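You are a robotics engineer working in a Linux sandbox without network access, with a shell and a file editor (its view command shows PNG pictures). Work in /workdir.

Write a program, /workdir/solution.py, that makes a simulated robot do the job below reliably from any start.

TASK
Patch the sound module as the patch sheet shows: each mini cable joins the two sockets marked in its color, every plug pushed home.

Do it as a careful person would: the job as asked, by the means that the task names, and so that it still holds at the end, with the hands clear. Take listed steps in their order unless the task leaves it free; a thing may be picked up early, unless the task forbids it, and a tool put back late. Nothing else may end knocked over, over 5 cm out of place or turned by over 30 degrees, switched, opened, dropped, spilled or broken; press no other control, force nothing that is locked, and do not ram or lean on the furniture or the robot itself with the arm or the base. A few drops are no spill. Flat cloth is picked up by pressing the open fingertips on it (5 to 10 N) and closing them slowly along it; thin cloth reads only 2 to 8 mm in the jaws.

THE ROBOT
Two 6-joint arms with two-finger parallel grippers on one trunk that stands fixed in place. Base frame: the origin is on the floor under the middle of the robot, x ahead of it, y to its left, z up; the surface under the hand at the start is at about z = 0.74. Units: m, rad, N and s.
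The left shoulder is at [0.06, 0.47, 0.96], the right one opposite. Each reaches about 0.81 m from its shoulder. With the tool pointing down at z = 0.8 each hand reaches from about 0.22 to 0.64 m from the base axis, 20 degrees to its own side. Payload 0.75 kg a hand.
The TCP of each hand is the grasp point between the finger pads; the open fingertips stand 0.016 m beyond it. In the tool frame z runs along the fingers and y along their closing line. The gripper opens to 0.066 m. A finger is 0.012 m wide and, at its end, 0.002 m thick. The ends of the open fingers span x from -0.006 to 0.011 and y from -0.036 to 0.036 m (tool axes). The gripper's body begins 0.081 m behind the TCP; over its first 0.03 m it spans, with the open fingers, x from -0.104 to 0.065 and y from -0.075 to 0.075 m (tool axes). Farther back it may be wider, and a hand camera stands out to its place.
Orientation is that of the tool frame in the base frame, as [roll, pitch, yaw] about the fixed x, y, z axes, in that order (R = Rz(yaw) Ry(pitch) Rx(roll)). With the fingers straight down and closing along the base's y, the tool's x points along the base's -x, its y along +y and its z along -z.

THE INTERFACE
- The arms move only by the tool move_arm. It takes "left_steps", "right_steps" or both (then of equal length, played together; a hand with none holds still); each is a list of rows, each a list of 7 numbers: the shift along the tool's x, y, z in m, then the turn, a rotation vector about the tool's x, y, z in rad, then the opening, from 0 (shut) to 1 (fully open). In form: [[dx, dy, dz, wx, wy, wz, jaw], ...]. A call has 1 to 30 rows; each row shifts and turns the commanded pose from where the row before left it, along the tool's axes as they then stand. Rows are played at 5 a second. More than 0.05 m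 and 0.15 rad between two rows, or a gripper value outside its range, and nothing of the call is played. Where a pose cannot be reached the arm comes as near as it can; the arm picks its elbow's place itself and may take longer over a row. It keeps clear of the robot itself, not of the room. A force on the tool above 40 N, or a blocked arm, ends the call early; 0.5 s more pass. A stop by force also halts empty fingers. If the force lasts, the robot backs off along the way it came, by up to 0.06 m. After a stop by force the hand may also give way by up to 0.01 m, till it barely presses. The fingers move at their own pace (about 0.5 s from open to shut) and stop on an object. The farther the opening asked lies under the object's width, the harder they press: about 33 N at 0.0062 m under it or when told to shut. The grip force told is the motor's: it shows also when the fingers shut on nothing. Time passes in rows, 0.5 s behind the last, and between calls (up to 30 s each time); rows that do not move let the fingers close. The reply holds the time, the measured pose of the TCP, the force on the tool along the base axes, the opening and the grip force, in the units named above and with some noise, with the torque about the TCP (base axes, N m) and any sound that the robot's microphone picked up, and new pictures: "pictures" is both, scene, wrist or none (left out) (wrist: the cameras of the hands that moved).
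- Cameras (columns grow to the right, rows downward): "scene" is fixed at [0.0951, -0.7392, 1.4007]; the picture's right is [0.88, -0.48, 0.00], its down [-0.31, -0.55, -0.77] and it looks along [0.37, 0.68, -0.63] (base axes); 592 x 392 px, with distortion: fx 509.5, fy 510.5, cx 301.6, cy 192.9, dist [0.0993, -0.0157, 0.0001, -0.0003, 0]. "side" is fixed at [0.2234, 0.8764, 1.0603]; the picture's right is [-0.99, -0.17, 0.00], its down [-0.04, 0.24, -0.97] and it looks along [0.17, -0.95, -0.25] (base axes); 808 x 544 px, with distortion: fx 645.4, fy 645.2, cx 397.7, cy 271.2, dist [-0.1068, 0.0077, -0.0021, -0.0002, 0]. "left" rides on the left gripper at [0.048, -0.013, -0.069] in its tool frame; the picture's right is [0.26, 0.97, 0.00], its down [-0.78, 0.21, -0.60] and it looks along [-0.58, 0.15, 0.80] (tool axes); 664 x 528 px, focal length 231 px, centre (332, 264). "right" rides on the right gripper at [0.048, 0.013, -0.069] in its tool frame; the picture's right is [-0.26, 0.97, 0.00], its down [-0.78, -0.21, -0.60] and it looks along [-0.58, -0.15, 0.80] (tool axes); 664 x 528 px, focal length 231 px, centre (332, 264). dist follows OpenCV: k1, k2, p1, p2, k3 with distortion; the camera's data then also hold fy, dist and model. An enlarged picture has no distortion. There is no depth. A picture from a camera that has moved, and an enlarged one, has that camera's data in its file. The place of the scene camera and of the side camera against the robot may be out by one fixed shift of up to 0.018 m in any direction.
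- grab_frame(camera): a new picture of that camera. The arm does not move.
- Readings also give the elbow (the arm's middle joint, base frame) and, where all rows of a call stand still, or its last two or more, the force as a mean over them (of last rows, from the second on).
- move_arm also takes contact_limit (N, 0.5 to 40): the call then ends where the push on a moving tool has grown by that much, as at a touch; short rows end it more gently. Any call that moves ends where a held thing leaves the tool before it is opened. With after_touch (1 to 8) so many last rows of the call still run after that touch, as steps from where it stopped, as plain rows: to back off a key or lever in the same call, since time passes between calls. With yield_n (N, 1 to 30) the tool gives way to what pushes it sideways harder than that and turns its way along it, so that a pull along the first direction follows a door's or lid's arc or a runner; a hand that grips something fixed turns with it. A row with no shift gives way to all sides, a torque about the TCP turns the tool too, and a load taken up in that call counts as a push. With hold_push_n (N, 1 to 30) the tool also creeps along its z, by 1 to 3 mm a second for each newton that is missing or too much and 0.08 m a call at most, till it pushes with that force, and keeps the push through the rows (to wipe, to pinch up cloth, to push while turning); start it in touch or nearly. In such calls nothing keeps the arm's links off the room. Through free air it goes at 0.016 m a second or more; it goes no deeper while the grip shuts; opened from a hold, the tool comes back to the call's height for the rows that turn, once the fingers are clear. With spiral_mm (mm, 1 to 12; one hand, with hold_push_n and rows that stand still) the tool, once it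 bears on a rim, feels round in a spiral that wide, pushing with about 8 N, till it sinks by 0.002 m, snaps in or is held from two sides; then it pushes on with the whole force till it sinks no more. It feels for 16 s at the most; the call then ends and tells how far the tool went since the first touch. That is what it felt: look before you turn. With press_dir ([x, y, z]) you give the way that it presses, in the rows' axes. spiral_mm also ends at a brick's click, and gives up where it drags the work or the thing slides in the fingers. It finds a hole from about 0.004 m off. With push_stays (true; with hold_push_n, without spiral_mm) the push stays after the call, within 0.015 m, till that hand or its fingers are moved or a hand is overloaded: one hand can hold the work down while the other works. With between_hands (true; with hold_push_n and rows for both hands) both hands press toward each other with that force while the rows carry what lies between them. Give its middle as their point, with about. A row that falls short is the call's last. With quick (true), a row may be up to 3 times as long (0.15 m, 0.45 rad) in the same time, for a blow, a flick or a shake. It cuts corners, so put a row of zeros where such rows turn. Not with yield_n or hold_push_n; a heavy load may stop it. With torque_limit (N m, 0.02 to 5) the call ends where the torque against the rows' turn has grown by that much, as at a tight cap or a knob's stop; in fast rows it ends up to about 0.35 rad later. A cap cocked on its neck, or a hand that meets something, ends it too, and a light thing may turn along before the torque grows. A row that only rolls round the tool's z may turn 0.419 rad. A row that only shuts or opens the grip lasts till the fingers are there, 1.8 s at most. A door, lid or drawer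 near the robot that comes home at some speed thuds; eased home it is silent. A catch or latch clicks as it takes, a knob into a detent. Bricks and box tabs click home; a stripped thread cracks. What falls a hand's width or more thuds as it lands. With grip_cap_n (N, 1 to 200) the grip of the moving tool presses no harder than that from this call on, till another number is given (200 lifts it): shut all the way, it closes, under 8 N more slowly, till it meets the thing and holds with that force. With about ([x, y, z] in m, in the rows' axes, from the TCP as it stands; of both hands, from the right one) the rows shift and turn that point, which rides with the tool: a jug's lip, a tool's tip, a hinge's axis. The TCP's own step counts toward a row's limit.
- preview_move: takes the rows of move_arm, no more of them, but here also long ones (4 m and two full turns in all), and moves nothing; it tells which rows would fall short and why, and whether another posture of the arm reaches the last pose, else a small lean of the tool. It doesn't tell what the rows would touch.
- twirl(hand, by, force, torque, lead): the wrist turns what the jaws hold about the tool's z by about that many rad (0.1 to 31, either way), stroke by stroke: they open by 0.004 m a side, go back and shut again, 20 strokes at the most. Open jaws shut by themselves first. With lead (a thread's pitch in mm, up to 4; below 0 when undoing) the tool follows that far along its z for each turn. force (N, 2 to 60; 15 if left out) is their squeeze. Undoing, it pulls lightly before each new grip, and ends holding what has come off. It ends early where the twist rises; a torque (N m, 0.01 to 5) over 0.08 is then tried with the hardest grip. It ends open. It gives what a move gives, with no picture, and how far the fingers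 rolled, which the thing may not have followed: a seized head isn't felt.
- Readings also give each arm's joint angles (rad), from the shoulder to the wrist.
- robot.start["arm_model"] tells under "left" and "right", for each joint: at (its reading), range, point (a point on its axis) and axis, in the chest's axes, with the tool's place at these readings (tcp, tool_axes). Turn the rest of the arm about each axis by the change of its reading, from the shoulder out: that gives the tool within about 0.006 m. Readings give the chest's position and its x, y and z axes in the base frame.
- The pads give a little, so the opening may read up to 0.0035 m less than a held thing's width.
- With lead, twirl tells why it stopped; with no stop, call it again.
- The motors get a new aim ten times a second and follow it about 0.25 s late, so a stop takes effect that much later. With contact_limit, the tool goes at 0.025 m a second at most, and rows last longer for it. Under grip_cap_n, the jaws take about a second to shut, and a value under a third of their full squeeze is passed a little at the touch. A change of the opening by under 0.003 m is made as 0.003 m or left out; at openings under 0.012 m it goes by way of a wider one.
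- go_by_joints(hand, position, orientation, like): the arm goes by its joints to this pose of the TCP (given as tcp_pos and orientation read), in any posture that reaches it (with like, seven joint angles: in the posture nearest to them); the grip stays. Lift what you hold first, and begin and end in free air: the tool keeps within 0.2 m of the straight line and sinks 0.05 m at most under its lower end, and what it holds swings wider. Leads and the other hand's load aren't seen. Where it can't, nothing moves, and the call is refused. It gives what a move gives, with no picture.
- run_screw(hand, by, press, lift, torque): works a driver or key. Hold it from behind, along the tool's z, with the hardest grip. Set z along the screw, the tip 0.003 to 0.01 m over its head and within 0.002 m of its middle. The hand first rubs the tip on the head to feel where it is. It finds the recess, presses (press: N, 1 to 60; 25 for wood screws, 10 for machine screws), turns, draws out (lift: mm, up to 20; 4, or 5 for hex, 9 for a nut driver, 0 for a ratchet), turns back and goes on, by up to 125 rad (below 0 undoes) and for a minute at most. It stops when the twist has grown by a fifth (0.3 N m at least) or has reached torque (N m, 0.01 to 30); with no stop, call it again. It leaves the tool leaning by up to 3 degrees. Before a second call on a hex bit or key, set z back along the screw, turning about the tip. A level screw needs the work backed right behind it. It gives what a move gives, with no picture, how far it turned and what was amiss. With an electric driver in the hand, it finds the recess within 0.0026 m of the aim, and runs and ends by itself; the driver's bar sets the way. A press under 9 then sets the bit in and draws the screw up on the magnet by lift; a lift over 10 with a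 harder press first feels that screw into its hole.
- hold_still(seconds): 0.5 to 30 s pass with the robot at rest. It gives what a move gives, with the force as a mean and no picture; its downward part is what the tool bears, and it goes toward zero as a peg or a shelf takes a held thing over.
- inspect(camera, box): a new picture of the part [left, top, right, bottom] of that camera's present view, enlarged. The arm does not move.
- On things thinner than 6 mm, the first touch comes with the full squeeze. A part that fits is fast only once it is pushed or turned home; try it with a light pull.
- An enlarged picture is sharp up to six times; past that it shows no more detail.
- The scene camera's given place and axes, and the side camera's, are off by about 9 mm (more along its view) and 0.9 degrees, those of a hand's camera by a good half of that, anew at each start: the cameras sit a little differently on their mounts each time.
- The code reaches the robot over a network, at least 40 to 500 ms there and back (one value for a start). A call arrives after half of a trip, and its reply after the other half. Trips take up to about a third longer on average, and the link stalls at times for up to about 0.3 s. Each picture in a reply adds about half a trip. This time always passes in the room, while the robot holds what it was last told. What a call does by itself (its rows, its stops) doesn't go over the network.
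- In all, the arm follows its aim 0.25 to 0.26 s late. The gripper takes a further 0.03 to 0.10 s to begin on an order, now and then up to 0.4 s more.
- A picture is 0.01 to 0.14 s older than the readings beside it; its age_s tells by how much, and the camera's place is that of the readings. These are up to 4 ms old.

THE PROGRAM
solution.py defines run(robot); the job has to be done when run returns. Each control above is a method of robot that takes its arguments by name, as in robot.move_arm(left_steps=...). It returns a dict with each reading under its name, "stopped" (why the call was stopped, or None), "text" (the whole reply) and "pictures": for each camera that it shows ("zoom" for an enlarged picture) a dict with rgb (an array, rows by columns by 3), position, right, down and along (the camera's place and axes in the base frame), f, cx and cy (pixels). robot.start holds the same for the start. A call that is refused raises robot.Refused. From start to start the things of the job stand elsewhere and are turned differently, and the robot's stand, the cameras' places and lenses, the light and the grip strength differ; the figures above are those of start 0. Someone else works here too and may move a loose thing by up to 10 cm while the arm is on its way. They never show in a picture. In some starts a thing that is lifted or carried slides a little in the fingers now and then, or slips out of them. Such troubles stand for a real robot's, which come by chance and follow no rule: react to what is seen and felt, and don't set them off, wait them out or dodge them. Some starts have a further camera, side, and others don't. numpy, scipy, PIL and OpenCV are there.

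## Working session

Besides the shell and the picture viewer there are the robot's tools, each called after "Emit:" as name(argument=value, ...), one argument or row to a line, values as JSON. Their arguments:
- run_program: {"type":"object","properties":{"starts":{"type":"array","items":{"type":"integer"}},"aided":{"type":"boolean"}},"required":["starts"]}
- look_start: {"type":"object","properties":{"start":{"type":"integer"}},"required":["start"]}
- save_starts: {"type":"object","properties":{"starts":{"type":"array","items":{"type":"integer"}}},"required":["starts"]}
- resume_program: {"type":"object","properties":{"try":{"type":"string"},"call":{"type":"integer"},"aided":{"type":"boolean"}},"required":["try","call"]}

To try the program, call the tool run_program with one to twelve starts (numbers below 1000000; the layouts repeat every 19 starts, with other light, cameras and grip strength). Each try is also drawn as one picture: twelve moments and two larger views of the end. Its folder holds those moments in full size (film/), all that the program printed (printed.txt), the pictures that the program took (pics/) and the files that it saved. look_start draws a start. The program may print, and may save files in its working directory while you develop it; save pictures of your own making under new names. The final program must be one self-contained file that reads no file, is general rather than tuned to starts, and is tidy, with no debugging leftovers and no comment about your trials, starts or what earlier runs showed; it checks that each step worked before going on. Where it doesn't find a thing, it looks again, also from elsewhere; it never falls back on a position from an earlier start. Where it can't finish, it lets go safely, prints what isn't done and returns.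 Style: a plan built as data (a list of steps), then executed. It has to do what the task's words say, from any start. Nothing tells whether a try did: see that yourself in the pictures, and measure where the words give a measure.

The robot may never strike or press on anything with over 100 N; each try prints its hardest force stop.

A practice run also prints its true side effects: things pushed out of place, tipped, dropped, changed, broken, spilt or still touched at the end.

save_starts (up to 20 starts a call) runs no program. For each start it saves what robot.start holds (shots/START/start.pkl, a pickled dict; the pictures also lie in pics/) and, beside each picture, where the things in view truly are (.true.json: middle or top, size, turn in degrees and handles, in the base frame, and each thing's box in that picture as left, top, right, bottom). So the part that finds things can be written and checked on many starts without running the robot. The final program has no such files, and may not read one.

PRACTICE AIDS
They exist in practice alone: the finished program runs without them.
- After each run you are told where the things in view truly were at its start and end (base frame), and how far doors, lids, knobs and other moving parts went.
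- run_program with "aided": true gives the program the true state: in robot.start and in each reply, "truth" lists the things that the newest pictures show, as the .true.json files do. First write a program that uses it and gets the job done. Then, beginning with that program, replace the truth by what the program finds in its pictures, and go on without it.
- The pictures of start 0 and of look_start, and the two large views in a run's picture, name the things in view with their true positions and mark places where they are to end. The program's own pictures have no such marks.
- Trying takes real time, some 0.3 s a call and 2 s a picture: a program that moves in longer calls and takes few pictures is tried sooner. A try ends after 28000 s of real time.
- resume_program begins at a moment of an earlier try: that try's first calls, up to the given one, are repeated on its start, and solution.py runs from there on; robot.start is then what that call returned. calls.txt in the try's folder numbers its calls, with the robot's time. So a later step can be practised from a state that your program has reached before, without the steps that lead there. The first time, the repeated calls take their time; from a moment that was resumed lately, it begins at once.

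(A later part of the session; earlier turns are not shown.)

View /workdir/v/a.png

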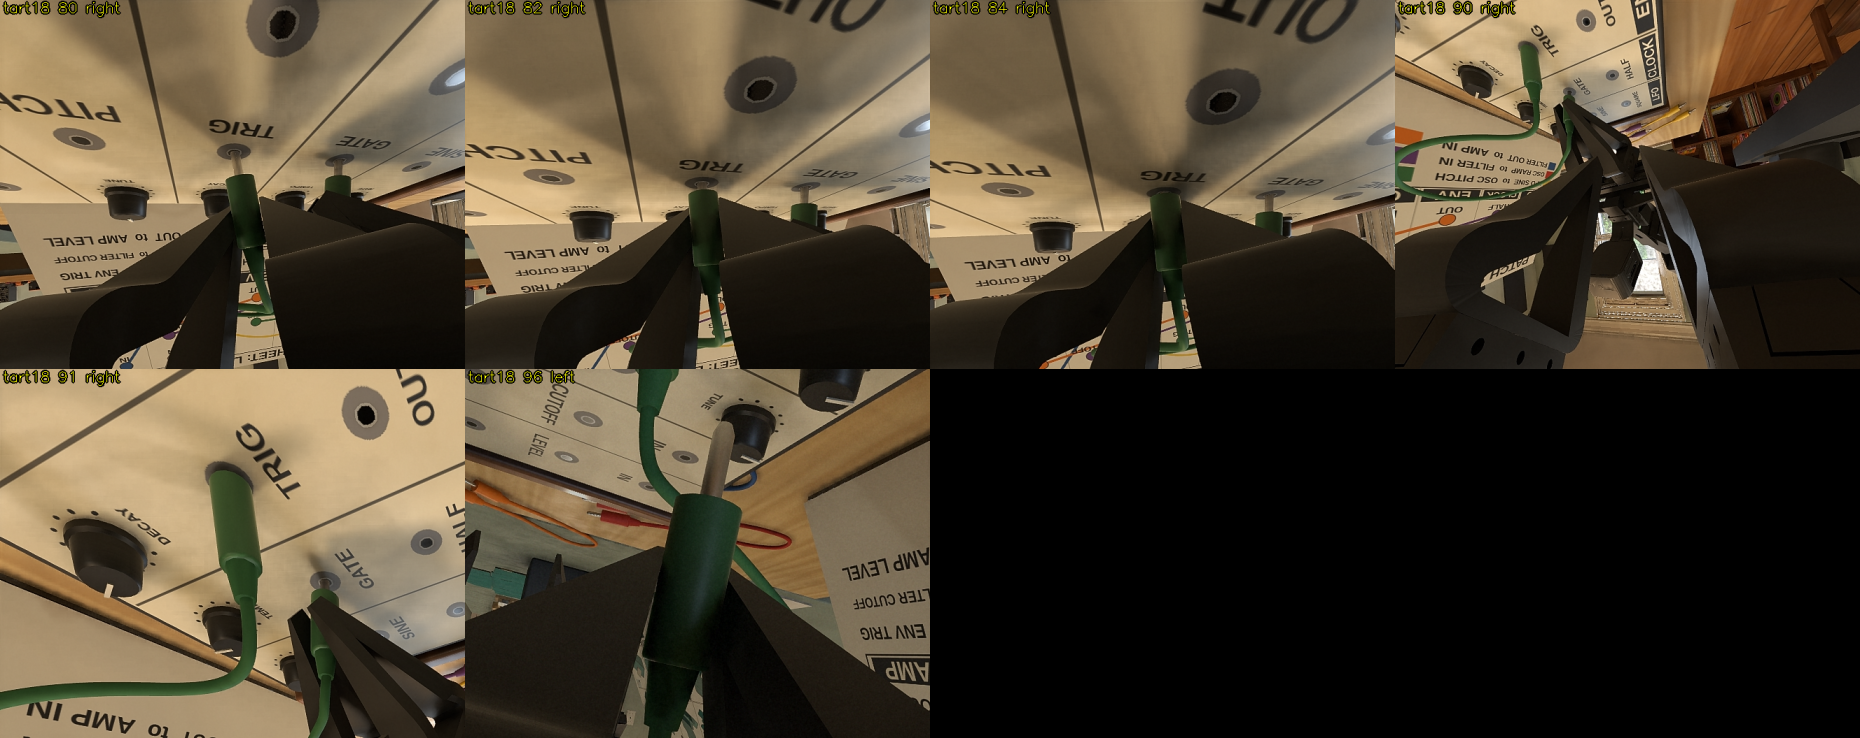

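```bash
cd /workdir && wc -l src/*.py dev/*.py && cat src/a_geometry.py src/b_arm.py
```

```text
    96 src/a_geometry.py
   119 src/b_arm.py
    82 src/c_picture.py
   194 src/d_board.py
   136 src/e_plug.py
    63 src/f_world.py
   203 src/g_rig.py
   120 src/h_survey.py
   338 src/i_hold.py
   275 src/j_socket.py
    90 src/k_job.py
     7 src/l_run.py
     7 dev/d1.py
    25 dev/d2.py
     9 dev/d3.py
    55 dev/hook.py
    34 dev/k.py
     6 dev/r.py
    33 dev/survey0.py
  1892 total
import collections
import contextlib
import functools
import itertools
import re

import cv2
import numpy as np
from scipy.spatial.transform import Rotation

HANDS = ("left", "right")
OTHER = {"left": "right", "right": "left"}
SIDE = {"left": 1, "right": -1}
X, Y, Z = np.eye(3)
DEG = np.pi / 180


class Trouble(Exception):
    """A step did not have its effect."""


# ------------------------------------------------------------------ geometry

def length(v):
    return np.linalg.norm(v, axis=-1)


def unit(v):
    return v / np.maximum(length(v), 1e-12)[..., None]


def frame(rotation=np.eye(3), position=(0, 0, 0)):
    """A 4 x 4 pose, or a stack of them."""
    stack = np.broadcast_shapes(np.shape(rotation)[:-2], np.shape(position)[:-1])
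    pose = np.zeros(stack + (4, 4))
    pose[..., :3, :3], pose[..., :3, 3], pose[..., 3, 3] = rotation, position, 1
    return pose


def shift(vector):
    return frame(position=vector)


def inverse(pose):
    return np.linalg.inv(pose)


def carry(pose, points):
    """Points given in a frame, expressed in that frame's parent."""
    return np.asarray(points) @ pose[:3, :3].T + pose[:3, 3]


def rotation(vector):
    vector = np.asarray(vector, float)
    matrices = Rotation.from_rotvec(vector.reshape(-1, 3)).as_matrix()
    return matrices.reshape(vector.shape + (3,))


def about(axis, angle):
    return rotation(np.multiply.outer(angle, axis))


def rotation_vector(pose):
    return Rotation.from_matrix(pose[..., :3, :3]).as_rotvec()


def aligning(a, b):
    """The smallest rotation that takes direction a to direction b."""
    normal = np.cross(a, b) + 1e-9 * X
    return rotation(unit(normal) * np.arctan2(length(normal), np.dot(a, b)))


def blend(a, b, parts):
    """Poses at the given parts of the straight way from pose a to pose b."""
    turn = np.multiply.outer(parts, rotation_vector(inverse(a) @ b))
    way = np.multiply.outer(parts, b[:3, 3] - a[:3, 3])
    return frame(a[:3, :3] @ rotation(turn), a[:3, 3] + way)


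def attitude(heading, pitch, roll=0.0):
    """Tool axes: fingers raised from straight down by pitch, toward heading."""
    return about(Z, heading) @ about(Y, np.pi - pitch) @ about(Z, roll)


def combinations(*choices):
    """One flat array for each list of choices, covering all their combinations."""
    return [grid.ravel() for grid in np.meshgrid(*choices, indexing="ij")]


def retracted(pose, distance):
    return pose @ shift(-distance * Z)


def level(direction):
    return unit(direction * (1, 1, 0))


# ---------------------------------------------------------------------- arms

UPPER_ARM, FOREARM, HAND = np.hypot(0.3, 0.06), 0.3, 0.2
ELBOW_OFFSET = np.arctan2(0.06, 0.3)
# Working ranges: the elbow and the wrist stay bent, away from their singularities.
JOINT_LOW = np.array([-2.6, -1.5, ELBOW_OFFSET + 0.3, -2.95, 0.25, -2.95])
JOINT_HIGH = np.array([2.6, 1.17, 2.9, 2.95, 2.1, 2.95])
# How far friction lets each joint rest behind its command, and how that grows with each metre of reach.
JOINT_PLAY = np.array([0.003, 0.010, 0.009, 0.004, 0.005, 0.004])
LOAD_PLAY = np.array([0, 0.027, 0, 0, 0, 0])
JOINT_STIFFNESS = np.array([160, 215, 440, 52, 110, 50])
SHOULDER, WRIST = np.array([0, 1, 0, 0, 0, 0]), np.array([0, 0, 0, 1, 1, 1])
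FULL_OPENING = 0.066
FINGER_END, FINGER_MIDDLE = 0.016, 0.0045
BODY_SPHERES = 10


def hand_spheres(side, opening):
    """Spheres (x, y, z, radius) that cover a hand, in its tool frame: first its body, then its fingers."""
    spheres = [(0, 0, -0.14, 0.04), (0, 0, -0.19, 0.036),
               (0.054, -0.014 * side, -0.078, 0.016), (0.036, -0.013 * side, -0.092, 0.012),
               (-0.087, 0, -0.116, 0.026), (-0.05, 0, -0.118, 0.022)]
    spheres += [(0, y, -0.103, 0.027) for y in (-0.052, -0.018, 0.018, 0.052)]
    for z, radius in ((0.012, 0.004), (0.002, 0.007), (-0.012, 0.011), (-0.032, 0.017), (-0.058, 0.023)):
        aside = opening / 2 + 0.7 * radius - 0.002
        spheres += [(FINGER_MIDDLE, sign * aside, z, radius) for sign in (-1, 1)]
    return np.array(spheres)


class Arm:
    """One arm's kinematics and its latest readings."""

    def __init__(self, name, start):
        self.name, self.side = name, SIDE[name]
        self.shoulder = np.array(start["chest position"]) + (0.06, 0.47 * self.side, 0)
        self.lead = np.zeros(6)
        self.jaw = 1.0
        self.grip = None
        self.read(start)
        self.lens = Picture(start["pictures"][name])
        self.mount = inverse(self.pose) @ self.lens.pose
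        self.home = self.solve(frame(attitude(-0.5 * self.side, 25 * DEG), (0.3, 0.24 * self.side, 1.1)))[0]

    def read(self, reply):
        turn = Rotation.from_euler("xyz", reply[self.name + "_orientation"])
        self.pose = frame(turn.as_matrix(), reply[self.name + "_tcp_pos"])
        self.joints = self.solve(self.pose)[0]
        self.opening = reply[self.name + "_opening"]
        self.force = np.array(reply[self.name + "_wrist_force"])  # DEV

    def links(self, joints):
        """The tool's pose and the elbow's place for joint angles."""
        q = np.moveaxis(joints, -1, 0)
        waist = about(Z, q[0])
        upper, fore = waist @ about(Y, q[1] + ELBOW_OFFSET), waist @ about(Y, q[1] + q[2])
        tool = fore @ about(Z, q[3]) @ about(Y, q[4]) @ about(Z, q[5])
        elbow = self.shoulder + UPPER_ARM * upper[..., 2]
        return frame(tool, elbow + FOREARM * fore[..., 2] + HAND * tool[..., 2]), elbow

    def solve(self, pose):
        """Joint angles for a tool pose, and their least margin (negative: out of reach)."""
        wrist = pose[..., :3, 3] - HAND * pose[..., :3, 2] - self.shoulder
        cosine = (length(wrist) ** 2 - UPPER_ARM ** 2 - FOREARM ** 2) / (2 * UPPER_ARM * FOREARM)
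        bend = np.arccos(np.clip(cosine, -1, 1))
        waist = np.arctan2(wrist[..., 1], wrist[..., 0])
        lean = (np.arctan2(length(wrist[..., :2]), wrist[..., 2])
                - np.arctan2(FOREARM * np.sin(bend), UPPER_ARM + FOREARM * np.cos(bend)))
        w = about(Y, -lean - bend) @ about(Z, -waist) @ pose[..., :3, :3]
        joints = np.stack([waist, lean - ELBOW_OFFSET, bend + ELBOW_OFFSET,
                           np.arctan2(w[..., 1, 2], w[..., 0, 2]),
                           np.arccos(np.clip(w[..., 2, 2], -1, 1)),
                           np.arctan2(w[..., 2, 1], -w[..., 2, 0])], -1)
        return joints, np.minimum(joints - JOINT_LOW, JOINT_HIGH - joints).min(-1)

    def spheres(self, joints, opening=None):
        """Centres and radii of spheres that cover the hand and the arm."""
        pose, elbow = self.links(joints)
        hand = hand_spheres(self.side, self.opening if opening is None else opening)
        centres = hand[:, :3] @ np.swapaxes(pose[..., :3, :3], -1, -2) + pose[..., None, :3, 3]
        wrist = pose[..., :3, 3] - HAND * pose[..., :3, 2]
        arm = [wrist + (elbow - wrist) * part for part in (0.2, 0.4, 0.6, 0.8, 1)]
        return np.concatenate([centres, np.stack(arm, -2)], -2), np.r_[hand[:, 3], [0.04] * len(arm)]

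    def play(self, joints):
        reach = UPPER_ARM * np.sin(joints[1] + ELBOW_OFFSET) + FOREARM * np.sin(joints[1] + joints[2])
        return JOINT_PLAY + LOAD_PLAY * reach

    def aims(self, track):
        """Joint commands for a track, from the present one on: each joint is led by its play."""
        aims, lead = [self.joints + self.lead], self.lead
        for before, joints in zip([self.joints, *track], track):
            lead = np.clip(lead + 10 * (joints - before), -self.play(joints), self.play(joints))
            aims.append(joints + lead)
        return np.array(aims)

    def follow(self, before, aims):
        """Tell from where a free move has ended how far each joint's command now leads it."""
        errors, play, joints = np.linspace(-0.05, 0.05, 101)[:, None], self.play(self.joints), before
        for aim in aims:
            joints = np.clip(joints, aim + errors - play, aim + errors + play)
        best = ((abs(joints - self.joints) - 0.002).clip(0) + 0.3 * abs(errors)).argmin(0)
        self.lead = aims[-1] + errors[best, 0] - self.joints

    def slopes(self, point):
        """How a point of the tool, given in its frame, moves with each joint: one row a joint."""
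        places = self.links(self.joints + 1e-6 * np.eye(7, 6))[0][:, :3] @ (*point, 1)
        return (places[:6] - places[6]) / 1e-6

    def give(self, force):
        """How far the joints give way when the tool exerts a force."""
        return self.slopes((0, 0, 0)) @ force / JOINT_STIFFNESS

    def steps(self, track):
        """Shifts and turns, in the tool's axes, from each pose of a joint track to the next."""
        poses = self.links(track)[0]
        steps = inverse(poses[:-1]) @ poses[1:]
        return np.c_[steps[:, :3, 3], rotation_vector(steps)]
```

```bash
cd /workdir && cat src/f_world.py src/g_rig.py
```

```text
# ------------------------------------------------------------------ obstacles

# The robot's deck and the arms' bases, as poses and half sizes.
BODY = [(shift((0, 0, 0.735)), (0.17, 0.65, 0.1))] + [(shift((0.06, y, 0.92)), (0.08, 0.08, 0.09)) for y in (-0.47, 0.47)]


class World:
    """What is known of the room: boxes for the arms to keep clear of."""

    def __init__(self):
        self.panel = self.sheet = None
        self.wiring = {}  # for each colour, the two sockets that it is to join
        self.entered = {}  # for each socket that has a pin in it, the plug's colour
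        self.seated = set()  # the sockets whose plugs are pushed home

    def place_panel(self, sightings):
        turn = np.mean([rotation_vector(panel)[2] for panel in sightings])
        self.panel = frame(about(Z, turn), [*np.mean(sightings, 0)[:2, 3], PANEL_Z])

    def socket(self, socket):
        return carry(self.panel, PANEL.dot(socket))

    def plug_box(self, socket):
        return frame(self.panel[:3, :3], self.socket(socket) + 0.024 * Z), (0.005, 0.005, 0.024)

    def boxes(self, standing=None):
        """Poses and half sizes: the table, the robot's body, the module, its plugs and the sheet."""
        boxes = [(shift((0.7, 0, TABLE_Z - 0.1)), (0.6, 1.5, 0.1))] + BODY
        if self.panel is not None:
            boxes += [(self.panel @ shift((-0.009, 0, -0.025)), (0.092, 0.166, 0.025)),
                      (self.panel @ shift((0.052, 0.048, 0.009)), (0.011, 0.083, 0.009))]
            boxes += [self.plug_box(socket) for socket in (self.entered if standing is None else standing)]
        if self.sheet is not None:
            half = (SHEET_TOP - SHEET_FOOT) / 2
            boxes.append((self.sheet @ shift((SHEET_FOOT + half, 0, -0.1)), (half + 0.01, SHEET_SIDE + 0.015, 0.11)))
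        return boxes

    def gaps(self, arm, joints, opening=None, boxes=None):
        """For each posture, the arm's gap to each box (last axis); negative where they overlap."""
        centres, radii = arm.spheres(joints, opening)
        gaps = []
        for pose, half in boxes or self.boxes():
            beyond = abs((centres - pose[:3, 3]) @ pose[:3, :3]) - half
            gaps.append((length(beyond.clip(0)) + beyond.max(-1).clip(None, 0) - radii).min(-1))
        return np.stack(gaps, -1)


def crowding(gaps, room):
    """A cost that grows as gaps fall below room, and steeply where things overlap."""
    return (1 - gaps / room).clip(0) ** 2 + 300 * (-0.003 - gaps).clip(0)


def gap_between(arms, postures):
    """The least gap between the two arms, for each pair of postures."""
    (a, a_radii), (b, b_radii) = (arm.spheres(joints) for arm, joints in zip(arms, postures))
    return (length(a[..., :, None, :] - b[..., None, :, :]) - a_radii[:, None] - b_radii).min((-1, -2))


def shortfall(gaps, wanted):
    """How far gaps along a way fall below what is wanted, or below what its two ends have."""
    return max(0, (np.minimum(wanted, np.minimum(gaps[0], gaps[-1])) - gaps).max())


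# ------------------------------------------------------------ moving, looking

ROW_SHIFT, ROW_TURN, CALL_ROWS = 0.047, 0.142, 30
CABLE_REACH = 0.21
DETOURS = sorted(itertools.product((0, 0.03, 0.07, 0.12, -0.04), (0, 0.04, 0.08, 0.13)), key=length)


class Rig:
    """Both arms: straight moves, routes around obstacles, pushes, grips and pictures."""

    def __init__(self, robot, world):
        self.robot, self.world = robot, world
        self.arms = [Arm(name, robot.start) for name in HANDS]
        self.dropped = {}
        self.chance, self.whim = np.random.default_rng(0), 0.0  # after trouble, choices vary a little

    def other(self, arm):
        return self.arms[arm is self.arms[0]]

    def read(self, reply):
        for arm in self.arms:
            arm.read(reply)
        return reply

    def check_grips(self):
        lost = [arm for arm in self.arms if arm.grip and arm.opening < 0.004]
        for arm in lost:
            colour, arm.grip = arm.grip.colour, None
            self.dropped[colour] = arm.pose[:3, 3]
        if lost:
            raise Trouble(f"the {colour} cable slipped out of the {lost[0].name} hand")

    def command(self, aims, free=False, **options):
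        """One call of move_arm through joint commands for some arms; returns its reply. Free moves touch nothing."""
        before = {arm: arm.joints for arm in aims}
        rows = {arm.name + "_steps": [[*row, arm.jaw] for row in arm.steps(aim).tolist()] for arm, aim in aims.items()}
        reply = self.read(self.robot.move_arm(**rows, **options))
        short = re.search(r"out of reach.*?row (\d+)", reply["text"])
        for arm, aim in aims.items():
            aim = aim[:int(short[1])] if short else aim
            arm.lead = np.zeros(6) if reply["stopped"] else aim[-1] - arm.joints
            if free and not reply["stopped"]:
                arm.follow(before[arm], aim)
        return {**reply, "short": bool(short)}

    def play(self, tracks, pace=0.85, eased=False, **options):
        """Play joint tracks of equal length, one for each moving arm.

        pace is the share of full speed. An eased move starts and ends softly, so that cables swing little.
        With a contact limit, tells whether a touch ended the move.
        """
        aims = {arm: arm.aims(track) for arm, track in tracks.items()}
        steps = np.array([arm.steps(aim) for arm, aim in aims.items()])
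        sizes = np.maximum(length(steps[..., :3]) / ROW_SHIFT, length(steps[..., 3:]) / ROW_TURN).max(0)
        way = np.r_[0, np.cumsum(sizes + 1e-9)]
        rows = way[-1] / pace * (np.pi / 2 if eased else 1)
        calls = int(rows / CALL_ROWS) + 1
        shares = np.linspace(0, 1, int(rows / calls) + 2)
        for done in range(calls):
            marks = way[-1] * (done + (np.sin(shares * np.pi / 2) ** 2 if eased else shares)) / calls
            reply = self.command({arm: np.transpose([np.interp(marks, way, joint) for joint in aim.T])
                                  for arm, aim in aims.items()}, free=True, **options)
            astray = max(abs(arm.lead).max() for arm in aims)
            for arm in aims:
                arm.lead = arm.lead.clip(-arm.play(arm.joints), arm.play(arm.joints))
            self.check_grips()
            if reply["stopped"] and "contact_limit" in options:
                return True
            if reply["stopped"] or reply["short"] or astray > 0.1:
                raise Trouble(f"a move ended early ({reply['stopped'] or 'it fell short'})")
        return False

    def track(self, arm, poses):
        """Joints through poses that begin near the present one."""
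        joints, margin = arm.solve(poses)
        if margin.min() < -0.12 or abs(np.diff([arm.joints, *joints], axis=0)).max() > 0.6:
            raise Trouble(f"the {arm.name} hand cannot go straight there")
        return joints

    def straight(self, arm, pose, pace=0.6, **options):
        """Move the tool along a straight line."""
        return self.play({arm: self.track(arm, blend(arm.pose, pose, np.linspace(0, 1, 13)[1:]))}, pace, **options)

    def withdraw(self, arm, distance):
        """Draw the hand back along its fingers, or more steeply upward where it lacks room."""
        rises = np.array([0, 0.5, 1, 2, 6])
        poses = shift(distance * unit(np.outer(rises, Z) - arm.pose[:3, 2])) @ arm.pose
        joints, margin = arm.solve(poses)
        other = self.other(arm)
        gaps = np.c_[self.world.gaps(arm, joints), gap_between((arm, other), (joints, other.joints))]
        costs = 0.2 * np.sqrt(rises) + crowding(gaps, 0.025).sum(1) + (1 - margin / 0.05).clip(0) ** 2
        self.straight(arm, poses[costs.argmin()], pace=0.4)

    def nudge(self, arm, turns, free=True):
        """Turn the shoulder and the wrist from where they stand by each row of turns; the other joints relax."""
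        aims = arm.aims(arm.joints + turns)
        aims[1:] = np.where(SHOULDER + WRIST, aims[1:], arm.joints)
        if self.command({arm: aims}, free)["stopped"]:
            raise Trouble(f"the {arm.name} hand has met something")
        self.check_grips()

    def press(self, arm, poses, forces):
        """Go through poses, one a row, with the joints wound up to push straight down with these forces."""
        aims = arm.aims(self.track(arm, poses)) + np.outer([0, *forces], arm.give(-Z))
        reply = self.command({arm: aims})
        if reply["short"]:
            self.command({arm: arm.joints + np.outer((1, 0.5, 0), arm.lead)})
        self.check_grips()
        return reply

    def tether(self, places):
        """The length spanned by a cable that is held at both ends, for the hands at these places."""
        ends = [place for arm, place in zip(self.arms, places) if arm.grip]
        held = [arm.grip.colour for arm in self.arms if arm.grip]
        ends += [self.world.socket(socket) + 0.02 * Z for socket, colour in self.world.entered.items() if [colour] == held]
        return length(ends[0] - ends[1]) if len(ends) == 2 else np.zeros(len(places[0]))

    def way(self, arm, goal, detour, floor):
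        """The way to joint angles, bowed up and inward by a detour: joints, places, and its lack of room."""
        parts = np.linspace(0, 1, 25)
        joints = arm.joints + np.outer(parts, goal - arm.joints)
        poses = arm.links(joints)[0]
        if any(detour):
            bow = np.sin(np.pi * parts)[:, None] ** 0.7
            poses = shift(bow * (detour[0] * Z + detour[1] * level(arm.shoulder - poses[:, :3, 3]))) @ poses
            joints, margin = arm.solve(poses)
            if margin.min() < min(0, margin[0]) - 0.02 or abs(np.diff(joints, axis=0)).max() > 0.45:
                return joints, poses[:, :3, 3], np.inf
        lack = shortfall(self.world.gaps(arm, joints), 0.035) + shortfall(poses[:, 2, 3] - floor, 0)
        return joints, poses[:, :3, 3], lack

    def ways(self, goals, floor):
        """The joint tracks to goals with the least detours that leave room, and their lack of room."""
        way = functools.cache(lambda arm, detour: self.way(arm, goals.get(arm, arm.joints), detour, floor))
        choices = itertools.product(*(DETOURS if arm in goals else DETOURS[:1] for arm in self.arms))
        least, best = np.inf, None
        for detours in sorted(choices, key=lambda detours: length(detours).sum()):
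            tracks, places, lacks = zip(*map(way, self.arms, detours))
            lack = sum(lacks) + shortfall(CABLE_REACH - self.tether(places), 0)
            if lack < least:
                lack += shortfall(gap_between(self.arms, tracks), 0.04)
            if lack < least:
                least, best = lack, tracks
            if least < 0.003:
                break
        return {arm: track[1:] for arm, track in zip(self.arms, best) if arm in goals}, least

    def route(self, goals, floor=0.0):
        """Move arms to joint goals, clear of things and above a floor; together, or else one after the other."""
        tracks, lack = self.ways(goals, floor)
        if lack > 0.015 and len(goals) == 2:
            for first in self.arms:
                postures = [goals[arm] if arm is first else arm.joints for arm in self.arms]
                places = [arm.links(joints)[0][None, :3, 3] for arm, joints in zip(self.arms, postures)]
                early, early_lack = self.ways({first: goals[first]}, floor)
                if early_lack < 0.01 and gap_between(self.arms, postures) > 0.04 and self.tether(places) < CABLE_REACH + 0.02:
                    self.play(early, eased=bool(first.grip))
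                    tracks, lack = self.ways(goals, floor)
                    break
        if lack > 0.035:
            raise Trouble("there is no clear way for the hands")
        self.play(tracks, eased=any(arm.grip for arm in goals))

    def cheapest(self, arm, poses, costs, what, room=0.03, further=lambda joints: 0):
        """The joints of the reachable pose that costs least, obstacles and further costs included."""
        joints, margin = arm.solve(poses)
        costs = costs + cramp(margin) + self.whim * self.chance.normal(size=len(margin))
        best = np.argsort(costs)[:150]
        costs = costs[best] + 2 * crowding(self.world.gaps(arm, joints[best]), room).sum(-1) + further(joints[best])
        if costs.min() == np.inf:
            raise Trouble(f"the {arm.name} hand cannot reach {what}")
        return joints[best[costs.argmin()]]

    def wait(self, seconds):
        self.read(self.robot.hold_still(seconds=seconds))
        self.check_grips()

    def set_jaw(self, arm, opening, **options):
        """Open or shut the fingers where the hand stands."""
        arm.jaw = opening / FULL_OPENING
        self.command({arm: np.array([arm.joints + arm.lead] * 2)}, **options)

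    def look(self, arm, target=None, size=0.0):
        """A picture from the hand, enlarged to about size metres around a target; fingers marked as hidden."""
        if target is None:
            picture = Picture(self.robot.grab_frame(camera=arm.name)["pictures"][arm.name])
        else:
            point, lens = carry(inverse(arm.pose @ arm.mount), target), arm.lens
            half = lens.size / 2 * min(1, size * lens.focus / max(point[2], 0.05) / lens.size[1])
            middle = np.clip(lens.pixel(point), half, lens.size - half)
            box = np.r_[middle - half, middle + half].round().astype(int).tolist()
            picture = Picture(self.robot.inspect(camera=arm.name, box=box)["pictures"]["zoom"])
            for sign in [-arm.side] if arm.grip else [-1, 1]:
                picture.hide(carry(inverse(arm.mount), finger_corners(arm.opening, sign)))
        picture.pose = arm.pose @ arm.mount
        return picture


def cramp(margin):
    """A cost for postures near the joints' limits; infinite beyond them."""
    return np.where(margin > 0, (1 - margin / 0.25).clip(0) ** 2, np.inf)
```

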